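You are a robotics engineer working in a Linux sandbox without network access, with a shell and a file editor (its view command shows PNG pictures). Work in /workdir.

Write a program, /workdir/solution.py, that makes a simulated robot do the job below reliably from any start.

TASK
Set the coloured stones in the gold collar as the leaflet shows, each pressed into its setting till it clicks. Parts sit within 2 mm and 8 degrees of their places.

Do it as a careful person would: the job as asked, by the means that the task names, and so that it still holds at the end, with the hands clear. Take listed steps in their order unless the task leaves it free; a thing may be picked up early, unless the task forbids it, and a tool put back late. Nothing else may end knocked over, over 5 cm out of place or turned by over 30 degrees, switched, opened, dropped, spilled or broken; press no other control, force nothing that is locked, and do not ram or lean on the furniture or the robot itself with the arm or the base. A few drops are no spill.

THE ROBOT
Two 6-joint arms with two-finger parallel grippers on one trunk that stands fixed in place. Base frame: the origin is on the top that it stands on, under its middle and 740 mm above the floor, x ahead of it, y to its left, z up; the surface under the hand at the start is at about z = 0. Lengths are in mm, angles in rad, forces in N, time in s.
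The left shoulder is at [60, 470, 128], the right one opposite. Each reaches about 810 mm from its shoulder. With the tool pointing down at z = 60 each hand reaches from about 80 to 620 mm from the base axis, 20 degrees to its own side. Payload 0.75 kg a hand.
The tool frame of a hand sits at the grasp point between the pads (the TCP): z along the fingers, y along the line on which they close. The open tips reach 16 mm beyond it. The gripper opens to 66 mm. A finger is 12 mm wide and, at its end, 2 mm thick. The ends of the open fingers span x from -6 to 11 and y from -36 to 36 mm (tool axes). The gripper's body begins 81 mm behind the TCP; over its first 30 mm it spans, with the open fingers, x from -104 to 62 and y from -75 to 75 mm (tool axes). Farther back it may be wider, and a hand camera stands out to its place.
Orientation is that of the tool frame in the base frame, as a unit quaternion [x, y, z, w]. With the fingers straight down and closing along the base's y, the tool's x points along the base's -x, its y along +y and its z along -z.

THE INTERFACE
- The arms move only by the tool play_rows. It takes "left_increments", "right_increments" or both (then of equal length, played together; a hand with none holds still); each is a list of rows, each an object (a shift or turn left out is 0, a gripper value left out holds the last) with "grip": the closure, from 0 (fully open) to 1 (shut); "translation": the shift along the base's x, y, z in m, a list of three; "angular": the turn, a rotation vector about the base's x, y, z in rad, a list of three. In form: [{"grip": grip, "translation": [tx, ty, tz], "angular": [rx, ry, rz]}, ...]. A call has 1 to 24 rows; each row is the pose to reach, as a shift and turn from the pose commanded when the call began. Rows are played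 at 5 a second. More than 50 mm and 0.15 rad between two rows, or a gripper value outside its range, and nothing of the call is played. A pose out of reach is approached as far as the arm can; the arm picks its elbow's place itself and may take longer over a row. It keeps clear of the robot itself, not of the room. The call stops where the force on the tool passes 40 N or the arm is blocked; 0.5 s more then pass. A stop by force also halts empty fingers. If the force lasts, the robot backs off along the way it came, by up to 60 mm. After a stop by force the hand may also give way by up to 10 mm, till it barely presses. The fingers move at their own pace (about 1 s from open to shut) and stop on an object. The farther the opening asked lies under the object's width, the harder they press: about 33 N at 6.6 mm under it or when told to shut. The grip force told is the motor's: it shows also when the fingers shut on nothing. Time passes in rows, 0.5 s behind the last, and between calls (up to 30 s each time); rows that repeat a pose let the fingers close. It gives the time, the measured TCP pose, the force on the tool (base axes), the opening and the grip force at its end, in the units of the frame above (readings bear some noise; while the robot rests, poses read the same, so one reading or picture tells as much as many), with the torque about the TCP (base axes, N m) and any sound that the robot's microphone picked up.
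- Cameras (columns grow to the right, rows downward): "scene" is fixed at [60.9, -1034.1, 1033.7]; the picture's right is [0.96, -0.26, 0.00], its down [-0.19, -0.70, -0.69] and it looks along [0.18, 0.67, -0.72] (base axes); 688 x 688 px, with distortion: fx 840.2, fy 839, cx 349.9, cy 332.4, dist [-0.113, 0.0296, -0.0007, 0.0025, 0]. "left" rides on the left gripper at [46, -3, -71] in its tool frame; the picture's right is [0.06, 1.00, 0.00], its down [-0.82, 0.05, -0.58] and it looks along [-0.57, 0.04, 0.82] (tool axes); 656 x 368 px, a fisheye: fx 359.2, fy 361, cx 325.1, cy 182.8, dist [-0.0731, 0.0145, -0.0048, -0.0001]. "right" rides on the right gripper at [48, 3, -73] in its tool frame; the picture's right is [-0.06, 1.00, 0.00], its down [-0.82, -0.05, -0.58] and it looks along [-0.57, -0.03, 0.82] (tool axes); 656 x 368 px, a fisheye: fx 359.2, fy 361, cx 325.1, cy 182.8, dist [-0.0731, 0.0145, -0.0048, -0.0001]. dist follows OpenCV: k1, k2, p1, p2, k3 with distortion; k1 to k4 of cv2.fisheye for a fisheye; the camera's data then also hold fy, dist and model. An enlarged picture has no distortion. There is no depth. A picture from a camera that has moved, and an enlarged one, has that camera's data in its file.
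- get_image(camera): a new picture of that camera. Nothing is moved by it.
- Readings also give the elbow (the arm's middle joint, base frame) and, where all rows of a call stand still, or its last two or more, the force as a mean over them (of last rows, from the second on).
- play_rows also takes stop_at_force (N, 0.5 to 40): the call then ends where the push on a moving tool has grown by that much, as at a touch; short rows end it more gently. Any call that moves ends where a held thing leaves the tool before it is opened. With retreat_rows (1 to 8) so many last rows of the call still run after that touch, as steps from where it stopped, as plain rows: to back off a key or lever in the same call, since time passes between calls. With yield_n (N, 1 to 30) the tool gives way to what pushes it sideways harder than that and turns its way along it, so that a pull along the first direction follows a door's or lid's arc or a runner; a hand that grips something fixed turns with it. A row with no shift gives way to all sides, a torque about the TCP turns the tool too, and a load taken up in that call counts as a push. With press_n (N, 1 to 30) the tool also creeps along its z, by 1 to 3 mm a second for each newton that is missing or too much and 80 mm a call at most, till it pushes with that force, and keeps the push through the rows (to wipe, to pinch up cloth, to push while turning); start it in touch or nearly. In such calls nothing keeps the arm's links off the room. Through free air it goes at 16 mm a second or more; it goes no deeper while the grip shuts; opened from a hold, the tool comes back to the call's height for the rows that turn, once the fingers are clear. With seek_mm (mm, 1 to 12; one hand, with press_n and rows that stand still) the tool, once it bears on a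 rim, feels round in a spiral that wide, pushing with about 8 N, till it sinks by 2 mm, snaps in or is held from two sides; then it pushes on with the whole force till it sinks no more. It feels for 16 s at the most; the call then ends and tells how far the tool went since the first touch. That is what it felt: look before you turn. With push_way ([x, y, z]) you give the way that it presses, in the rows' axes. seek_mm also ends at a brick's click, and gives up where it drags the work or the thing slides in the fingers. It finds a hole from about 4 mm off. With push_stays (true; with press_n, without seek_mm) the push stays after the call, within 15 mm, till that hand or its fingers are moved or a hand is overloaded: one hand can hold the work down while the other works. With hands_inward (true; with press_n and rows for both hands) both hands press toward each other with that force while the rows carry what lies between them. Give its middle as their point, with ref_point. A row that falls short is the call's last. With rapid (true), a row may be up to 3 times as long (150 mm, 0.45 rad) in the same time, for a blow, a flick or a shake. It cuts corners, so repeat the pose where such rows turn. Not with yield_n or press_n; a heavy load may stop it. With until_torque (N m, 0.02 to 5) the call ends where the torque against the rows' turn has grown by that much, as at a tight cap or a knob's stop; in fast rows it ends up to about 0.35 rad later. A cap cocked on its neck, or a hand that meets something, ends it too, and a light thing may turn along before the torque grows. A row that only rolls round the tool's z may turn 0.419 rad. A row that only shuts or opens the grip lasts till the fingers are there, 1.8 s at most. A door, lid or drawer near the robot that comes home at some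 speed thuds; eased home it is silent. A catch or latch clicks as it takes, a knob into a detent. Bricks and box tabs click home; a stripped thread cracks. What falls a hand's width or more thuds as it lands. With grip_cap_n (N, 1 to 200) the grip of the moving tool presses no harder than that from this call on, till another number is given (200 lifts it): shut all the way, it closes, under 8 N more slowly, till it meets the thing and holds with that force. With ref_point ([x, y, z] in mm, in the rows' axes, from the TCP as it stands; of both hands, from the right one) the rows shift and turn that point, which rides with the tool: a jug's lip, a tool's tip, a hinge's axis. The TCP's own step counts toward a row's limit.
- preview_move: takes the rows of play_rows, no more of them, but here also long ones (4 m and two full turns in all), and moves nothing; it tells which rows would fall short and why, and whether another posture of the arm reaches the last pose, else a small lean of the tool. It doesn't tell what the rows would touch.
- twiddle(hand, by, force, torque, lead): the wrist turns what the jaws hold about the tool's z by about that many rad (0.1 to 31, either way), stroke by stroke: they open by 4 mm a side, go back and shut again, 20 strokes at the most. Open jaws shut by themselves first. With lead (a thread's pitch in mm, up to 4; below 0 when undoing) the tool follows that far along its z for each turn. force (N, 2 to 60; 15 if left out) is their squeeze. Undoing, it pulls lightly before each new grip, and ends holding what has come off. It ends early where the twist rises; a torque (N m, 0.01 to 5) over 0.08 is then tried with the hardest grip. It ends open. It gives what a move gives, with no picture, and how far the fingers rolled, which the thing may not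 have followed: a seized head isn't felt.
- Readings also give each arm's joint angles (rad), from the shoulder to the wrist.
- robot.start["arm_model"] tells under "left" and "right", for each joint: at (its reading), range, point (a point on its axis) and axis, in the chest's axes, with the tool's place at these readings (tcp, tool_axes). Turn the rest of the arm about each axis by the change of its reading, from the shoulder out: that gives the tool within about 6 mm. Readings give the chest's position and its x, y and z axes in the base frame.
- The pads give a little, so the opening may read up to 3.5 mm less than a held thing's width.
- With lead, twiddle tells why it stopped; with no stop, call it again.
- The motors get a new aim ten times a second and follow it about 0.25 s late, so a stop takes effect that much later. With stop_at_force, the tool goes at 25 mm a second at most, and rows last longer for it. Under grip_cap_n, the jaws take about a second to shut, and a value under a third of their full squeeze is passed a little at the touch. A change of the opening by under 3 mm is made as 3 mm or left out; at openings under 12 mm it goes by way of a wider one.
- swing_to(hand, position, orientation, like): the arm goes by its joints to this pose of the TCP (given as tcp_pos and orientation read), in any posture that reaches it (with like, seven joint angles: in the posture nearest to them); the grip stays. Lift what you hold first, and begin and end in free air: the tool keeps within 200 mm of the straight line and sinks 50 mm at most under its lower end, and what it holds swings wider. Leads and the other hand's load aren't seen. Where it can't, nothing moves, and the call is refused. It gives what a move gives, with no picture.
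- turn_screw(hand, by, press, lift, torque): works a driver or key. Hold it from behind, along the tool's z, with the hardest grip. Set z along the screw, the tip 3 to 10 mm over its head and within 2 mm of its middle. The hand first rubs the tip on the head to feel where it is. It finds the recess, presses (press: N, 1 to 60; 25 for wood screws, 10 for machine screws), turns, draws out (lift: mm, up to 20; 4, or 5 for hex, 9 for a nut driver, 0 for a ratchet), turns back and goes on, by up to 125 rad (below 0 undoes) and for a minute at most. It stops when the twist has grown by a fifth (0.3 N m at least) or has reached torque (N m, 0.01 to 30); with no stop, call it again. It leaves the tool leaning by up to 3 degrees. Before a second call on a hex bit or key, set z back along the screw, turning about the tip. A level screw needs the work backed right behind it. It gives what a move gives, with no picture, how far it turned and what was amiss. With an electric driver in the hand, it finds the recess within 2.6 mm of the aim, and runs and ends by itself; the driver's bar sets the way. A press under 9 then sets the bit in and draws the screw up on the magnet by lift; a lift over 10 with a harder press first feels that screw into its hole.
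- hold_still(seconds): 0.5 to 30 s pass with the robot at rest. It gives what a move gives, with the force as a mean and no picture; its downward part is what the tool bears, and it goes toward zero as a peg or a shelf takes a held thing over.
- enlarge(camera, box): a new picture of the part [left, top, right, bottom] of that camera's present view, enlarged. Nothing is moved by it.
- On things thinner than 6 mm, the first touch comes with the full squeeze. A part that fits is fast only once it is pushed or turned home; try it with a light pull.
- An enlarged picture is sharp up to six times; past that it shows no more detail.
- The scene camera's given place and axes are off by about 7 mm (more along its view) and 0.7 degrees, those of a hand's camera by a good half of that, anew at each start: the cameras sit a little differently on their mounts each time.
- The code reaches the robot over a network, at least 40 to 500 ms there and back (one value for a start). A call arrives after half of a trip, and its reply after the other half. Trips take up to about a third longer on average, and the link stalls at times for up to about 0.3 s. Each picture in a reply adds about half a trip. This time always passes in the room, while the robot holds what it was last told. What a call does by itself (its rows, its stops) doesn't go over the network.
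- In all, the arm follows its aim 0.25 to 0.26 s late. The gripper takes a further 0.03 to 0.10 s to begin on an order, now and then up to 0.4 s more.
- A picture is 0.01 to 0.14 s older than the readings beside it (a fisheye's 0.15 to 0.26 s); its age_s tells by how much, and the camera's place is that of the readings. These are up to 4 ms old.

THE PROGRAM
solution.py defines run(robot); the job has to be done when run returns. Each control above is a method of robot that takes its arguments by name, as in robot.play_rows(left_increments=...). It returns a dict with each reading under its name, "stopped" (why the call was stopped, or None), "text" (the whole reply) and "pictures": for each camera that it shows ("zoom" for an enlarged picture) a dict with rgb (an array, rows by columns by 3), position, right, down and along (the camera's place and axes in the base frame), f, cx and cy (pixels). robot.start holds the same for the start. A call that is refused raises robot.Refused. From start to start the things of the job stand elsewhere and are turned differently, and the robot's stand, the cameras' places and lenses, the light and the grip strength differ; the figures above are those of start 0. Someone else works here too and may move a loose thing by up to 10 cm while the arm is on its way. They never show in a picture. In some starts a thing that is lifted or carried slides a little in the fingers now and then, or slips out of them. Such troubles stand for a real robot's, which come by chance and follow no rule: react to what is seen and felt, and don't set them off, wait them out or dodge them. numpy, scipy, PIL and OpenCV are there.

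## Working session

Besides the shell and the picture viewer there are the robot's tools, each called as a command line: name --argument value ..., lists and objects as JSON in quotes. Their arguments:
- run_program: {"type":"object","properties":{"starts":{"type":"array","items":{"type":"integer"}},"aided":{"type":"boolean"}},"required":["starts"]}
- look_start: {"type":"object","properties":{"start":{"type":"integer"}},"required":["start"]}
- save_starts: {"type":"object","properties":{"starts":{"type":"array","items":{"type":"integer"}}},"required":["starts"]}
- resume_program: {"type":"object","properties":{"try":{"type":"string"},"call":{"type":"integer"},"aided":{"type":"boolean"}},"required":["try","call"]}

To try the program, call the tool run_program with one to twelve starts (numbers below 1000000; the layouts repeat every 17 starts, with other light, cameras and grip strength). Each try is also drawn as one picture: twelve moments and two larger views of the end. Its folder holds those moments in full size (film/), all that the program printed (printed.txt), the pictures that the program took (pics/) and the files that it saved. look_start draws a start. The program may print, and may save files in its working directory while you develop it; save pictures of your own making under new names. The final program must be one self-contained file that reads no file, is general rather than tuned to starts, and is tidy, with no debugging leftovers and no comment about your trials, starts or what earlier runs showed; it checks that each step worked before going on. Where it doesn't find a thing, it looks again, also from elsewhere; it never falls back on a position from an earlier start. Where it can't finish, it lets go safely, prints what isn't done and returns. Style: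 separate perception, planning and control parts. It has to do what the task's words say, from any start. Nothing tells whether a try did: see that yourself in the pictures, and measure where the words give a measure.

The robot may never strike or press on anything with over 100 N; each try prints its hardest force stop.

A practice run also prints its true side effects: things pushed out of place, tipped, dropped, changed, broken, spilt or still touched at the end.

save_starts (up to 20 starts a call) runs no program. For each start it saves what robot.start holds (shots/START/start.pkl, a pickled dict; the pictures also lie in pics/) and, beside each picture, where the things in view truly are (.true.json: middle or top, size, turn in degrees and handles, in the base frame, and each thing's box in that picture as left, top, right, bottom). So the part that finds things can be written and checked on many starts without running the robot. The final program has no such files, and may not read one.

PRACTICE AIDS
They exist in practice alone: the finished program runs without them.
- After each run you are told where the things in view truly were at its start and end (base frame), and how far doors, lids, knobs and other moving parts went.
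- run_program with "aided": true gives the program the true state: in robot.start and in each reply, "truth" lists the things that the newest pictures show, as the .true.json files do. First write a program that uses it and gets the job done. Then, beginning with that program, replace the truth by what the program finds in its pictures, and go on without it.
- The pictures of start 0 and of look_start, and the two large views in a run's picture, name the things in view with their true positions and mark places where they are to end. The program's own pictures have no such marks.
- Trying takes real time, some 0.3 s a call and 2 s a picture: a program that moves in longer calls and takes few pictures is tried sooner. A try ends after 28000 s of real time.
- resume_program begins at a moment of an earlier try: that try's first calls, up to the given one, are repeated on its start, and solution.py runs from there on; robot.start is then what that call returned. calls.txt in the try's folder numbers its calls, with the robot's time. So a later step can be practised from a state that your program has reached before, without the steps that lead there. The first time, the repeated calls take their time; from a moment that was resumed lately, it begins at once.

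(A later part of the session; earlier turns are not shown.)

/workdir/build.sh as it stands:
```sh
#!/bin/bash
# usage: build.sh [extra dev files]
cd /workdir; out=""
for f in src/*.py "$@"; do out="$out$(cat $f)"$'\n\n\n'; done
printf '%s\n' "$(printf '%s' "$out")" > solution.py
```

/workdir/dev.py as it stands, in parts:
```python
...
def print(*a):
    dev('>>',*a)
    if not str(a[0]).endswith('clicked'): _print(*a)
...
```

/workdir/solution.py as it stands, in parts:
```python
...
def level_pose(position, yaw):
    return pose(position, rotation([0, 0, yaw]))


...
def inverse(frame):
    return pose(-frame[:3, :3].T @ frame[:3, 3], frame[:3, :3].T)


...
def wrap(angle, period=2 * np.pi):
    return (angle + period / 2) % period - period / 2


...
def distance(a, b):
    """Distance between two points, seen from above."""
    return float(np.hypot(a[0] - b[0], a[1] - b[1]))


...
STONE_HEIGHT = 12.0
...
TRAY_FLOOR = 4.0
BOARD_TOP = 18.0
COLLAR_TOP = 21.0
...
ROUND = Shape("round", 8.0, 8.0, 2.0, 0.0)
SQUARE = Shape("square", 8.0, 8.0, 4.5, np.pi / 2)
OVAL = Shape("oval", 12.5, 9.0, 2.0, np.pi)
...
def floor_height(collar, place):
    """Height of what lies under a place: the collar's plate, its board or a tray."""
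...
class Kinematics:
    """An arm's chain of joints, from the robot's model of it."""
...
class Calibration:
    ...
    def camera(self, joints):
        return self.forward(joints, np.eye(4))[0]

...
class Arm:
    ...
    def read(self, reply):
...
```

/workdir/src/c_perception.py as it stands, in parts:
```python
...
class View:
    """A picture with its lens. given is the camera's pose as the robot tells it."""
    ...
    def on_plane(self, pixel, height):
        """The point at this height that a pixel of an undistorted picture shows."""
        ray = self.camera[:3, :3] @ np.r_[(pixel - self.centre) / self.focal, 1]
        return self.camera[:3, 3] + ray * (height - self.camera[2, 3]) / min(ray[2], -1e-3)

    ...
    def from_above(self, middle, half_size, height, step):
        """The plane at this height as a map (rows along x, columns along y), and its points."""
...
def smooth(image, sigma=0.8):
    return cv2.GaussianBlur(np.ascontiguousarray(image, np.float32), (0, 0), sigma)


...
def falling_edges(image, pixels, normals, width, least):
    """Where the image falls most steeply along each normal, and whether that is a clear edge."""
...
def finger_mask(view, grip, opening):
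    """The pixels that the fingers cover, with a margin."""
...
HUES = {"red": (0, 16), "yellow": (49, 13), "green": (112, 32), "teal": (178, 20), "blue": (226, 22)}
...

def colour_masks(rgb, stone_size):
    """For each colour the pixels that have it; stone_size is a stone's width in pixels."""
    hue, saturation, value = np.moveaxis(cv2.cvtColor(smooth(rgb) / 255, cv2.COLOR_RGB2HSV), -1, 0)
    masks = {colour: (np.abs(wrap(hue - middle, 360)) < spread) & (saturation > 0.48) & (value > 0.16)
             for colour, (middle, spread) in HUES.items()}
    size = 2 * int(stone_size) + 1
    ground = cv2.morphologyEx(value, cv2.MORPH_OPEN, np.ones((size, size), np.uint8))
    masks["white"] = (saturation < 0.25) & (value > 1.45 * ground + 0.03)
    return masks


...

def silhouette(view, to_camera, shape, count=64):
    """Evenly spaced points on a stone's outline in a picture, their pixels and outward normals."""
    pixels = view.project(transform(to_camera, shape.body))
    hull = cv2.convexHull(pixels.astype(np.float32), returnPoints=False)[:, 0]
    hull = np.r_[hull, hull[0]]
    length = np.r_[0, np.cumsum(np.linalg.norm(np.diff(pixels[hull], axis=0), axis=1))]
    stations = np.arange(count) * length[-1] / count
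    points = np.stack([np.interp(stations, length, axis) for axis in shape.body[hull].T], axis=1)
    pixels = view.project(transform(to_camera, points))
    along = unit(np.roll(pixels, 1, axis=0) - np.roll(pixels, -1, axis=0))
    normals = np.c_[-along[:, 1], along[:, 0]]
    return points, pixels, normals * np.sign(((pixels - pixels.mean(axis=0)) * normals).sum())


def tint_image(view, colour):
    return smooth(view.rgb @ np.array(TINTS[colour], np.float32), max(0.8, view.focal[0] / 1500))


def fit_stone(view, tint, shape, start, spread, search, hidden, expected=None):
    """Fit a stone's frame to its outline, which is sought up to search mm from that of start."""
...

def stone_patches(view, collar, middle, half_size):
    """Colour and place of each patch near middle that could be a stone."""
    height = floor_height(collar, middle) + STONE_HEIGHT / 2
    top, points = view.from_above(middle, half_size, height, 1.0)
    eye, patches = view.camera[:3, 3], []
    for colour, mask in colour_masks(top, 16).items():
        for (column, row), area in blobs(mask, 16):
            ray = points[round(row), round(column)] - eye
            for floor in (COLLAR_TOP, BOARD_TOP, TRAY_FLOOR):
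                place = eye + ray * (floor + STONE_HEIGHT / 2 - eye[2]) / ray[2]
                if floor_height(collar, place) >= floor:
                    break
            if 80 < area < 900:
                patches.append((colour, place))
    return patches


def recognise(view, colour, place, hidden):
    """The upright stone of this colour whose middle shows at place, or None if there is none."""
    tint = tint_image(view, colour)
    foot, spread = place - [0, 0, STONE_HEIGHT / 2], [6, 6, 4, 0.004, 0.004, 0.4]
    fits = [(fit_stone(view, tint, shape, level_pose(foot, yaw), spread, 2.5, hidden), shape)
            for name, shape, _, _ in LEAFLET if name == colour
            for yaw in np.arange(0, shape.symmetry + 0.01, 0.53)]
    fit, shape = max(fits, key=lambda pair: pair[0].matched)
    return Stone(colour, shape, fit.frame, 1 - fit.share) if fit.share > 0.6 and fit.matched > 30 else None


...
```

run_program --starts '[3]' --aided true

```text
start 3: the program ran to its end; ended at 11 s after 49 calls; force stops 0; side effects: none; picture: runs/014_start3/film.png
truly, at the start (base frame, mm): white round stone middle [301.0, -368.0, 10.0], turned -76.0 degrees; green square stone middle [214.0, 180.0, 10.0], turned 92.0 degrees; yellow round stone middle [272.0, 182.0, 10.0], turned 30.0 degrees; red square stone middle [333.0, -405.0, 10.0], turned -42.0 degrees; yellow round stone middle [244.0, -374.0, 10.0], turned -6.0 degrees; green square stone middle [217.0, 102.0, 10.0], turned 88.0 degrees; white round stone middle [309.0, -446.0, 10.0], turned 77.0 degrees; blue oval stone middle [275.0, 104.0, 10.0], turned 64.0 degrees; teal oval stone middle [302.0, 145.0, 10.0], turned -17.0 degrees; red oval stone middle [245.0, 142.0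, 10.0], turned 1.0 degrees; red oval stone middle [219.0, -415.0, 10.0], turned 37.0 degrees; teal oval stone middle [188.0, 140.0, 10.0], turned -77.0 degrees; blue oval stone middle [251.0, -451.0, 10.0], turned 15.0 degrees; stone tray middle [276.0, -410.0, 6.0], turned -85.0 degrees; leaflet middle [554.0, 610.0, 133.0], turned -90.0 degrees; white ladybird earring middle [409.0, 397.0, 5.0], turned -48.0 degrees
truly, at the end (base frame, mm): white round stone middle [301.0, -368.0, 10.0], turned -76.0 degrees; green square stone middle [214.0, 180.0, 10.0], turned 92.0 degrees; yellow round stone middle [272.0, 182.0, 10.0], turned 30.0 degrees; red square stone middle [333.0, -405.0, 10.0], turned -42.0 degrees; yellow round stone middle [244.0, -374.0, 10.0], turned -6.0 degrees; green square stone middle [217.0, 102.0, 10.0], turned 88.0 degrees; white round stone middle [309.0, -446.0, 10.0], turned 77.0 degrees; blue oval stone middle [275.0, 104.0, 10.0], turned 64.0 degrees; teal oval stone middle [302.0, 145.0, 10.0], turned -17.0 degrees; red oval stone middle [245.0, 142.0, 10.0], turned 1.0 degrees; red oval stone middle [219.0, -415.0, 10.0], turned 37.0 degrees; teal oval stone middle [188.0, 140.0, 10.0], turned -77.0 degrees; blue oval stone middle [251.0, -451.0, 10.0], turned 15.0 degrees; stone tray middle [276.0, -410.0, 6.0], turned -85.0 degrees; red ladybird earring middle [344.0, 396.0, 5.0], turned -132.0 degrees; red ladybird earring middle [271.0, 399.0, 5.0], turned -129.0 degrees
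-150 {'stopped': 'None', 'every row is in reach': ''} every row is in reach
-60 {'stopped': 'None', 'right hand would fall short': "row 3 (row 3: the arm would meet the robot's body; short by 22.0 mm and 0.0 rad; no clear posture reaches the last pose from here; it does with the tool turned by [-0.122, 0.227, 0.0] rad about the base axes)"} right hand would fall short: row 3 (row 3: the arm would meet the robot's body; short by 22.0 mm and 0.0 rad; no clear posture reaches the last pose from here; it does with the tool turned by [-0.122, 0.227, 0.0] rad about the base axes)
120 {'stopped': 'None', 'right hand would fall short': "row 3 (row 3: the arm would meet the robot's body; short by 29.0 mm and 0.0 rad; no clear posture reaches the last pose from here; it does with the tool turned by [-0.244, 0.07, 0.0] rad about the base axes)"} right hand would fall short: row 3 (row 3: the arm would meet the robot's body; short by 29.0 mm and 0.0 rad; no clear posture reaches the last pose from here; it does with the tool turned by [-0.244, 0.07, 0.0] rad about the base axes)
right (223, -413) 173 -150:21 -120:235 -90:234 -60:237 -30:21 0:21 30:21 60:21 90:237 120:236 150:236 180:169
right (250, -420) 196 -150:21 -120:21 -90:21 -60:21 -30:21 0:21 30:21 60:21 90:21 120:21 150:21 180:169
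right (275, -420) 221 -150:21 -120:21 -90:21 -60:21 -30:21 0:21 30:21 60:21 90:21 120:21 150:21 180:169
left (119, 55) 419 -150:none -120:none -90:none -60:21 -30:21 0:21 30:21 60:21 90:none 120:none 150:none 180:none
left (150, 80) 400 -150:none -120:none -90:none -60:21 -30:21 0:21 30:21 60:21 90:21 120:none 150:none 180:none
```

View /workdir/tmp/m.png

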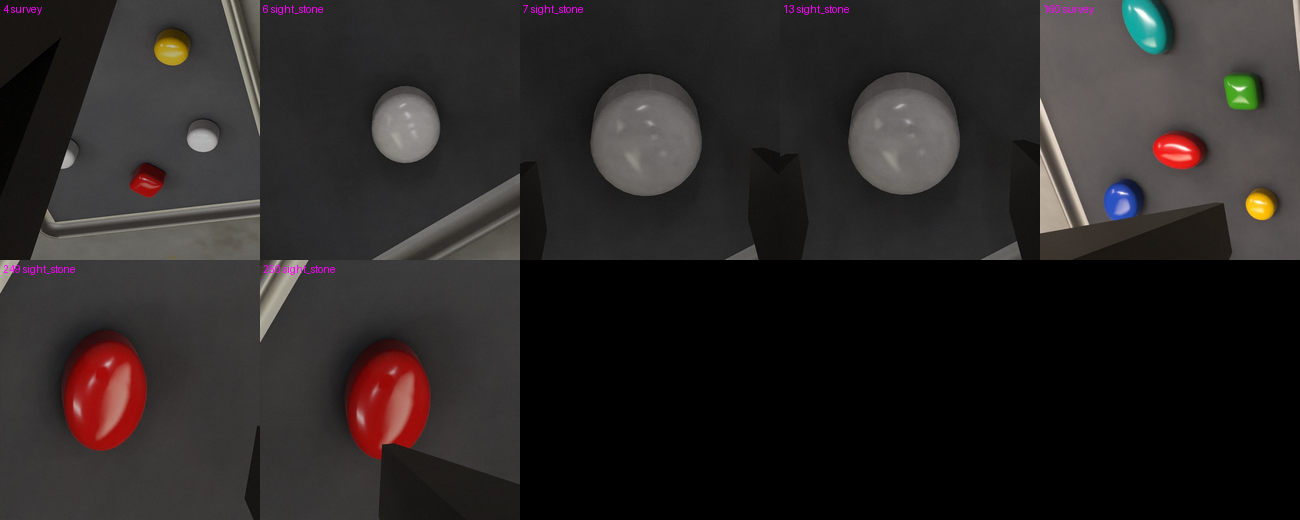

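```bash
cd /workdir && python - <<'E'
p='/workdir/src/c_perception.py'; s=open(p).read()
a=s.index('def colour_masks');b=s.index('def silhouette')
s=s[:a]+'''def colour_masks(rgb):
    """Each colour with the pixels that have it; white comes at several levels of brightness."""
    hue, saturation, value = np.moveaxis(cv2.cvtColor(smooth(rgb) / 255, cv2.COLOR_RGB2HSV), -1, 0)
    masks = [(colour, (np.abs(wrap(hue - middle, 360)) < spread) & (saturation > 0.45) & (value > 0.12))
             for colour, (middle, spread) in HUES.items()]
    return masks + [("white", (saturation < 0.25) & (value > level)) for level in np.geomspace(0.13, 0.92, 14)]


def stone_blobs(mask):
    """Middles of the stone-sized, rounded patches on a map with 1 mm to the pixel."""
    def disc(size):
        return cv2.getStructuringElement(cv2.MORPH_ELLIPSE, (size, size))

    mask = cv2.morphologyEx(mask.astype(np.uint8), cv2.MORPH_CLOSE, disc(3))
    for contour in cv2.findContours(mask, cv2.RETR_CCOMP, cv2.CHAIN_APPROX_SIMPLE)[0]:
        if cv2.contourArea(contour) < 150:
            cv2.drawContours(mask, [contour], -1, 1, -1)
    mask = cv2.morphologyEx(mask, cv2.MORPH_OPEN, disc(5))
    for contour in cv2.findContours(mask, cv2.RETR_LIST, cv2.CHAIN_APPROX_SIMPLE)[0]:
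        hull = cv2.moments(cv2.convexHull(contour))
        area, radius = cv2.contourArea(contour), cv2.minEnclosingCircle(contour)[1]
        if 100 < hull["m00"] < 750 and area > 0.8 * hull["m00"] and area > 1.3 * radius ** 2:
            column, row = hull["m10"] / hull["m00"], hull["m01"] / hull["m00"]
            if mask[round(row), round(column)]:
                yield np.array([row, column])


'''+s[b:]
a=s.index('def stone_patches');b=s.index('def recognise')
s=s[:a]+'''def stone_patches(view, collar, middle, half_size):
    """Colour and place of each patch near middle that could be a stone."""
    top, points = view.from_above(middle, half_size, floor_height(collar, middle) + STONE_HEIGHT / 2, 1.0)
    eye, patches = view.camera[:3, 3], []
    for colour, mask in colour_masks(top):
        for blob in stone_blobs(mask):
            ray = points[0, 0] + [*blob, 0] - eye
            for floor in (COLLAR_TOP, BOARD_TOP, TRAY_FLOOR):
                place = eye + ray * (floor + STONE_HEIGHT / 2 - eye[2]) / ray[2]
                if floor_height(collar, place) >= floor:
                    break
            if all(name != colour or distance(place, other) > 8 for name, other in patches):
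                patches.append((colour, place))
    return patches


'''+s[b:]
open(p,'w').write(s)
E
./build.sh; cat > off.py <<'E'
exec(open('/workdir/solution.py').read())
import pickle,time,glob,sys
from PIL import Image
np.set_printoptions(suppress=True,linewidth=200,precision=2)
SH={x.name:x for x in(ROUND,SQUARE,OVAL)}
def load(run): return pickle.load(open(glob.glob(f'/workdir/runs/{run}*')[0]+'/log.pkl','rb'))
def V(l):
    p=dict(l['pic']);p['rgb']=cv2.imdecode(p['rgb'],1);v=View(p);v.camera=l['camera'];return v
def hid(v,l): return finger_mask(v,l['grip'],l['opening'])
def overlay(v,frame,shape,tint=None,size=330,crop=True):
    tc=inverse(v.camera)@frame;pts,px,n=silhouette(v,tc,shape);im=v.rgb.clip(0,255).astype(np.uint8).copy()
    c=px.mean(0);r=max(np.abs(px-c).max()*1.4,20);k=size/(2*r)
    im=cv2.warpAffine(im,np.array([[k,0,size/2-k*c[0]],[0,k,size/2-k*c[1]]]),(size,size),flags=cv2.INTER_CUBIC)
    res=np.zeros(len(px))
    if tint is not None:
        fo,cl=falling_edges(tint,px,n,max(2.5,.5*v.focal[0]/tc[2,3]),.5);res=((fo-px)*n).sum(1)
    for a,b,e in zip(px,n,res):
        a=(a-c)*k+size/2;cv2.line(im,tuple(a.round().astype(int)),tuple((a+b*e*k*8).round().astype(int)),(255,255,0),1)
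    return im
def save(ims,cols=4):
    ims=ims+[ims[0]*0]*(-len(ims)%cols);Image.fromarray(np.vstack([np.hstack(ims[i:i+cols]) for i in range(0,len(ims),cols)])).save('/workdir/tmp/m.png')
E
cat > tmp/t7.py <<'E'
exec(open('/workdir/off.py').read())
L,M=load('013');ims=[]
st=pickle.load(open('shots/3/start.pkl','rb'));K=Kinematics(st,'left');print(K.limits.T,K.axes.T)
for i in (7,13,160):
    v=V(L[i]);c=v.on_plane(v.size/2,10) if v.model is None else None
    for col,p in stone_patches(v,L[i]['collar'],c,60):
        s=recognise(v,col,p,hid(v,L[i]));print(i,col,p,s and (s.shape.name,s.frame[:3,3],s.misfit))
for i,l in enumerate(L):
    if l['tag']=='sight_stone' and len(ims)<7:
        v=V(l);c=v.on_plane(v.size/2,10)
        for col,p in stone_patches(v,l['collar'],c,30):
            if col in('green','red'):
                s=recognise(v,col,p,hid(v,l))
                if s and s.shape is SQUARE and (i%2 or col=='red'): print(i,col,s.frame[:3,3],round(s.misfit,2));ims.append(overlay(v,s.frame,s.shape,tint_image(v,col)))
v=V(L[160]);f=fit_stone(v,tint_image(v,'green'),SQUARE,level_pose([208,182,4],0),[6,6,4,.004,.004,.4],2.5,hid(v,L[160]));print(f.share,f.frame[:3,3]);ims.append(overlay(v,f.frame,SQUARE,tint_image(v,'green')))
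save(ims)
E
python tmp/t7.py
```

```text
[[-3.05 -1.82  0.03 -3.05 -1.83 -3.05]
 [ 3.05  1.22  3.11  3.05  2.2   3.05]] [[ 0.    0.    0.   -0.99  0.    0.01]
 [ 0.    1.    1.    0.    1.   -0.  ]
 [-1.    0.    0.   -0.14  0.    1.  ]]
7 white [ 299.61 -364.59   10.  ] ('round', array([ 299.77, -364.34,    3.4 ]), 0.125)
13 white [ 299.54 -364.04   10.  ] ('round', array([ 299.76, -363.9 ,    3.45]), 0.203125)
160 red [238.73 145.82  10.  ] ('oval', array([239.86, 144.1 ,   1.02]), 0.0625)
160 yellow [264.43 186.45  10.  ] ('round', array([264.98, 186.21,   3.17]), 0.046875)
160 green [207.19 182.05  10.  ] None
160 teal [183.   141.21  10.  ] ('oval', array([182.79, 139.05,  -0.05]), 0.02083333333333337)
160 blue [269.35 109.87  10.  ] ('oval', array([271.99, 107.38,   1.16]), 0.022727272727272707)
113 green [210.47 102.57   1.69] 0.02
115 green [196.14 -11.6   18.53] 0.22
181 green [207.03 180.57   0.06] 0.02
183 green [193.41 -14.21  18.13] 0.09
197 red [ 334.16 -400.16    0.46] 0.25
198 red [ 334.97 -399.69    1.33] 0.09
0.421875 [207.69 181.16   2.21]
```

View /workdir/tmp/m.png

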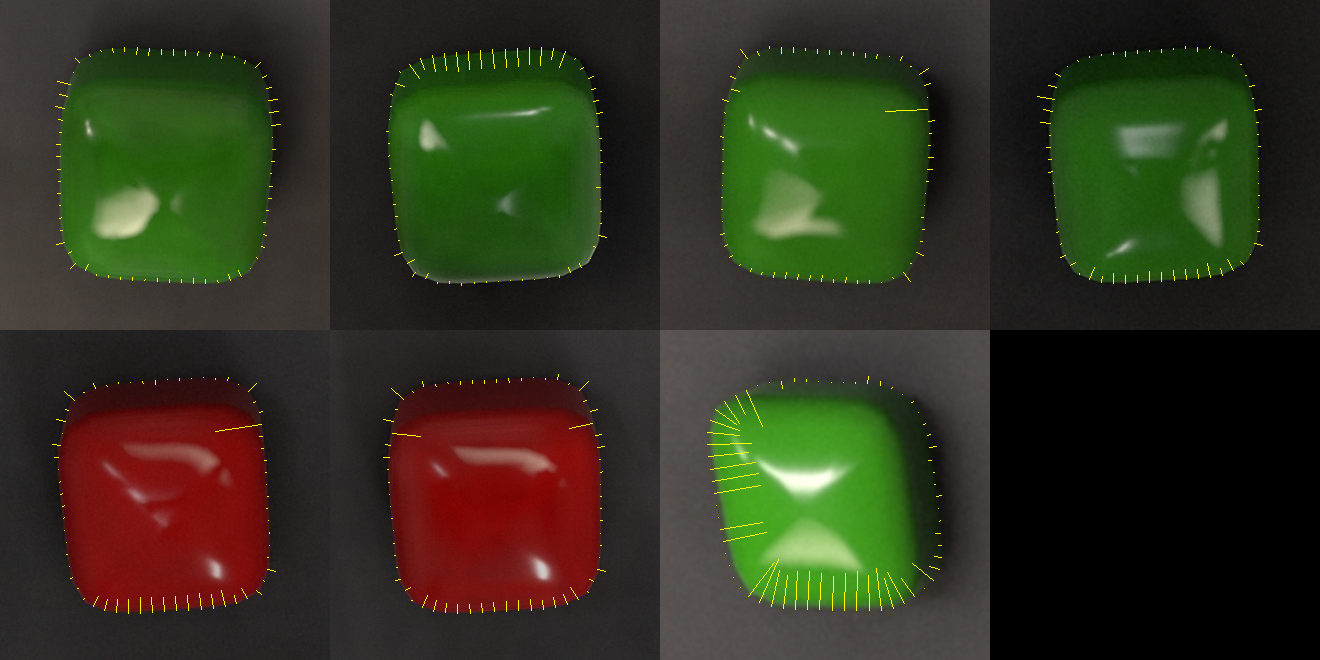

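```bash
cd /workdir && ls && wc -l src/*.py dev.py off.py && cat build.sh && cat src/0_head.py src/a_geometry.py src/b_things.py
```

```text
build.sh
camlib.py
dev.py
ex1.py
ex2.py
ex3.py
ex4.py
ex5.py
ex6.py
ex7.py
ex8.py
ex9.py
exj.py
exlib.py
kin.py
mont.py
off.py
pics
runs
sheet.py
shots
solution.py
src
start0
tmp
   11 src/0_head.py
   90 src/a_geometry.py
  119 src/b_things.py
  384 src/c_perception.py
   86 src/d_planning.py
   90 src/e_arm.py
  150 src/f_motion.py
  320 src/g_job.py
   65 dev.py
   21 off.py
 1336 total
#!/bin/bash
# usage: build.sh [extra dev files]
cd /workdir; out=""
for f in src/*.py "$@"; do out="$out$(cat $f)"$'\n\n\n'; done
printf '%s\n' "$(printf '%s' "$out")" > solution.py
"""Set the coloured stones in the gold collar, in the leaflet's order."""

from copy import copy
from dataclasses import dataclass
from functools import cached_property

import cv2
import numpy as np
from scipy.ndimage import map_coordinates
from scipy.optimize import least_squares
from scipy.spatial.transform import Rotation
# ---------------------------------------------------------------------------
# Geometry (mm, rad; poses are 4 x 4 matrices)
# ---------------------------------------------------------------------------

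DOWN = np.diag([-1.0, 1.0, -1.0])


def rotation(vector):
    return cv2.Rodrigues(np.asarray(vector, float).reshape(3))[0]


def rotation_vector(matrix):
    return Rotation.from_matrix(matrix).as_rotvec()


def orthonormal(matrix):
    u, _, vt = np.linalg.svd(np.asarray(matrix, float))
    return u @ vt


def pose(position=(0, 0, 0), axes=None):
    result = np.eye(4)
    result[:3, 3] = position
    if axes is not None:
        result[:3, :3] = axes
    return result


def level_pose(position, yaw):
    return pose(position, rotation([0, 0, yaw]))


def down_pose(position, yaw):
    """Fingers straight down; at yaw 0 the hand's camera looks along the base's x."""
    return pose(position, rotation([0, 0, yaw]) @ DOWN)


def step_pose(step):
    return pose(step[:3], rotation(step[3:]))


def raised(frame, height):
    return pose([0, 0, height]) @ frame


def inverse(frame):
    return pose(-frame[:3, :3].T @ frame[:3, 3], frame[:3, :3].T)


def transform(frame, points):
    return np.asarray(points, float) @ frame[:3, :3].T + frame[:3, 3]


def difference(goal, frame):
    """Shift and turn, in base axes, that take frame to goal."""
    return np.r_[goal[:3, 3] - frame[:3, 3], rotation_vector(goal[:3, :3] @ frame[:3, :3].T)]


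def shifted(frame, step):
    return pose(frame[:3, 3] + step[:3], rotation(step[3:]) @ frame[:3, :3])


def yaw_of(frame):
    return np.arctan2(-frame[0, 1], frame[1, 1])


def tilt_of(frame):
    return np.arccos(np.clip(frame[2, 2], -1, 1))


def wrap(angle, period=2 * np.pi):
    return (angle + period / 2) % period - period / 2


def unit(vectors):
    return vectors / (np.linalg.norm(vectors, axis=-1, keepdims=True) + 1e-12)


def heading(angle):
    return np.array([np.cos(angle), np.sin(angle)])


def distance(a, b):
    """Distance between two points, seen from above."""
    return float(np.hypot(a[0] - b[0], a[1] - b[1]))


def around(place, radius):
    """Six points on a ball round a place."""
    return np.asarray(place) + radius * np.vstack([np.eye(3), -np.eye(3)])
# ---------------------------------------------------------------------------
# The things of the job
# ---------------------------------------------------------------------------

STONE_HEIGHT = 12.0
STONE_WALL = 7.25
BEZEL_HEIGHT = 4.0
NECK_RADIUS = 60.0
TRAY_FLOOR = 4.0
BOARD_TOP = 18.0
COLLAR_TOP = 21.0
BOARD_CORNERS = np.array([[-140.0, -125.0], [68.0, 125.0]])
BIB_MIDDLE = np.array([-85.0, 0.0, 0.0])


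@dataclass(frozen=True)
class Shape:
    """A superellipse, long along its x; symmetry is the turn that maps it onto itself."""
    name: str
    half_length: float
    half_width: float
    power: float
    symmetry: float

    def outline(self, count, grow=0.0):
        angle = (np.arange(count) + 0.5) * 2 * np.pi / count
        c, s = np.cos(angle), np.sin(angle)
        radius = (np.abs(c / (self.half_length + grow)) ** self.power
                  + np.abs(s / (self.half_width + grow)) ** self.power) ** (-1 / self.power)
        return np.c_[radius * c, radius * s]

    @cached_property
    def body(self):
        """Points on a stone of this shape: a straight wall under a dome, foot at z = 0."""
        dome = np.radians([0, 12, 25, 40, 55, 70, 85])
        rings = [(1.0, 0.0)] + [(np.cos(a), STONE_WALL + (STONE_HEIGHT - STONE_WALL) * np.sin(a))
                                for a in dome]
        return np.vstack([np.c_[scale * self.outline(72), np.full(72, z)] for scale, z in rings])


ROUND = Shape("round", 8.0, 8.0, 2.0, 0.0)
SQUARE = Shape("square", 8.0, 8.0, 4.5, np.pi / 2)
OVAL = Shape("oval", 12.5, 9.0, 2.0, np.pi)

# The leaflet's steps: colour, shape, distance from the neck's middle, angles from the bib's middle.
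LEAFLET = (
    ("white", ROUND, 75.0, (-66, 66)),
    ("green", SQUARE, 75.0, (-44, 44)),
    ("yellow", ROUND, 75.0, (-22, 22)),
    ("red", SQUARE, 75.0, (0,)),
    ("blue", OVAL, 104.0, (-55, 55)),
    ("teal", OVAL, 104.0, (-33, 33)),
    ("red", OVAL, 104.0, (-11, 11)),
)


def collar_point(radius, angle):
    """The collar's frame: origin in the neck's middle at plate height, the bib toward -x."""
    return np.stack([-radius * np.cos(angle), radius * np.sin(angle), 0 * angle], axis=-1)


def collar_radius(angle):
    """Distance of the plate's outer edge from the neck's middle."""
    degrees = np.abs(np.degrees(angle))
    scallops = 122 - 2 * np.cos(2 * np.pi * degrees / 22)
    taper = np.interp(degrees, [60, 66, 69, 72, 75, 78, 81, 90],
                      [121.7, 114.5, 109.46, 103.27, 96.7, 90.14, 83.94, 68])
    return np.where(degrees < 60, scallops, taper)


def floor_height(collar, place):
    """Height of what lies under a place: the collar's plate, its board or a tray."""
    local = transform(inverse(collar), [place[0], place[1], COLLAR_TOP])[:2]
    angle = np.arctan2(local[1], -local[0])
    if abs(angle) < np.pi / 2 and NECK_RADIUS < np.hypot(*local) < collar_radius(angle):
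        return COLLAR_TOP
    on_board = ((BOARD_CORNERS[0] < local) & (local < BOARD_CORNERS[1])).all()
    return BOARD_TOP if on_board else TRAY_FLOOR


@dataclass(eq=False)
class Stone:
    colour: str
    shape: Shape
    frame: np.ndarray
    misfit: float = 0.0

    @property
    def place(self):
        return transform(self.frame, [0, 0, STONE_HEIGHT / 2])

    @property
    def kind(self):
        return self.colour, self.shape

    def __str__(self):
        return f"{self.colour} {self.shape.name} stone"


@dataclass(eq=False)
class Setting:
    colour: str
    shape: Shape
    radius: float
    angle: float
    filled: bool = False
    clicked: bool = False

    @property
    def kind(self):
        return self.colour, self.shape

    @property
    def local(self):
        """The seated stone's frame in the collar's frame."""
        return level_pose(collar_point(self.radius, np.float64(self.angle)), -self.angle)

    def __str__(self):
        return f"{self.colour} {self.shape.name} stone at {np.degrees(self.angle):+.0f} degrees"
```

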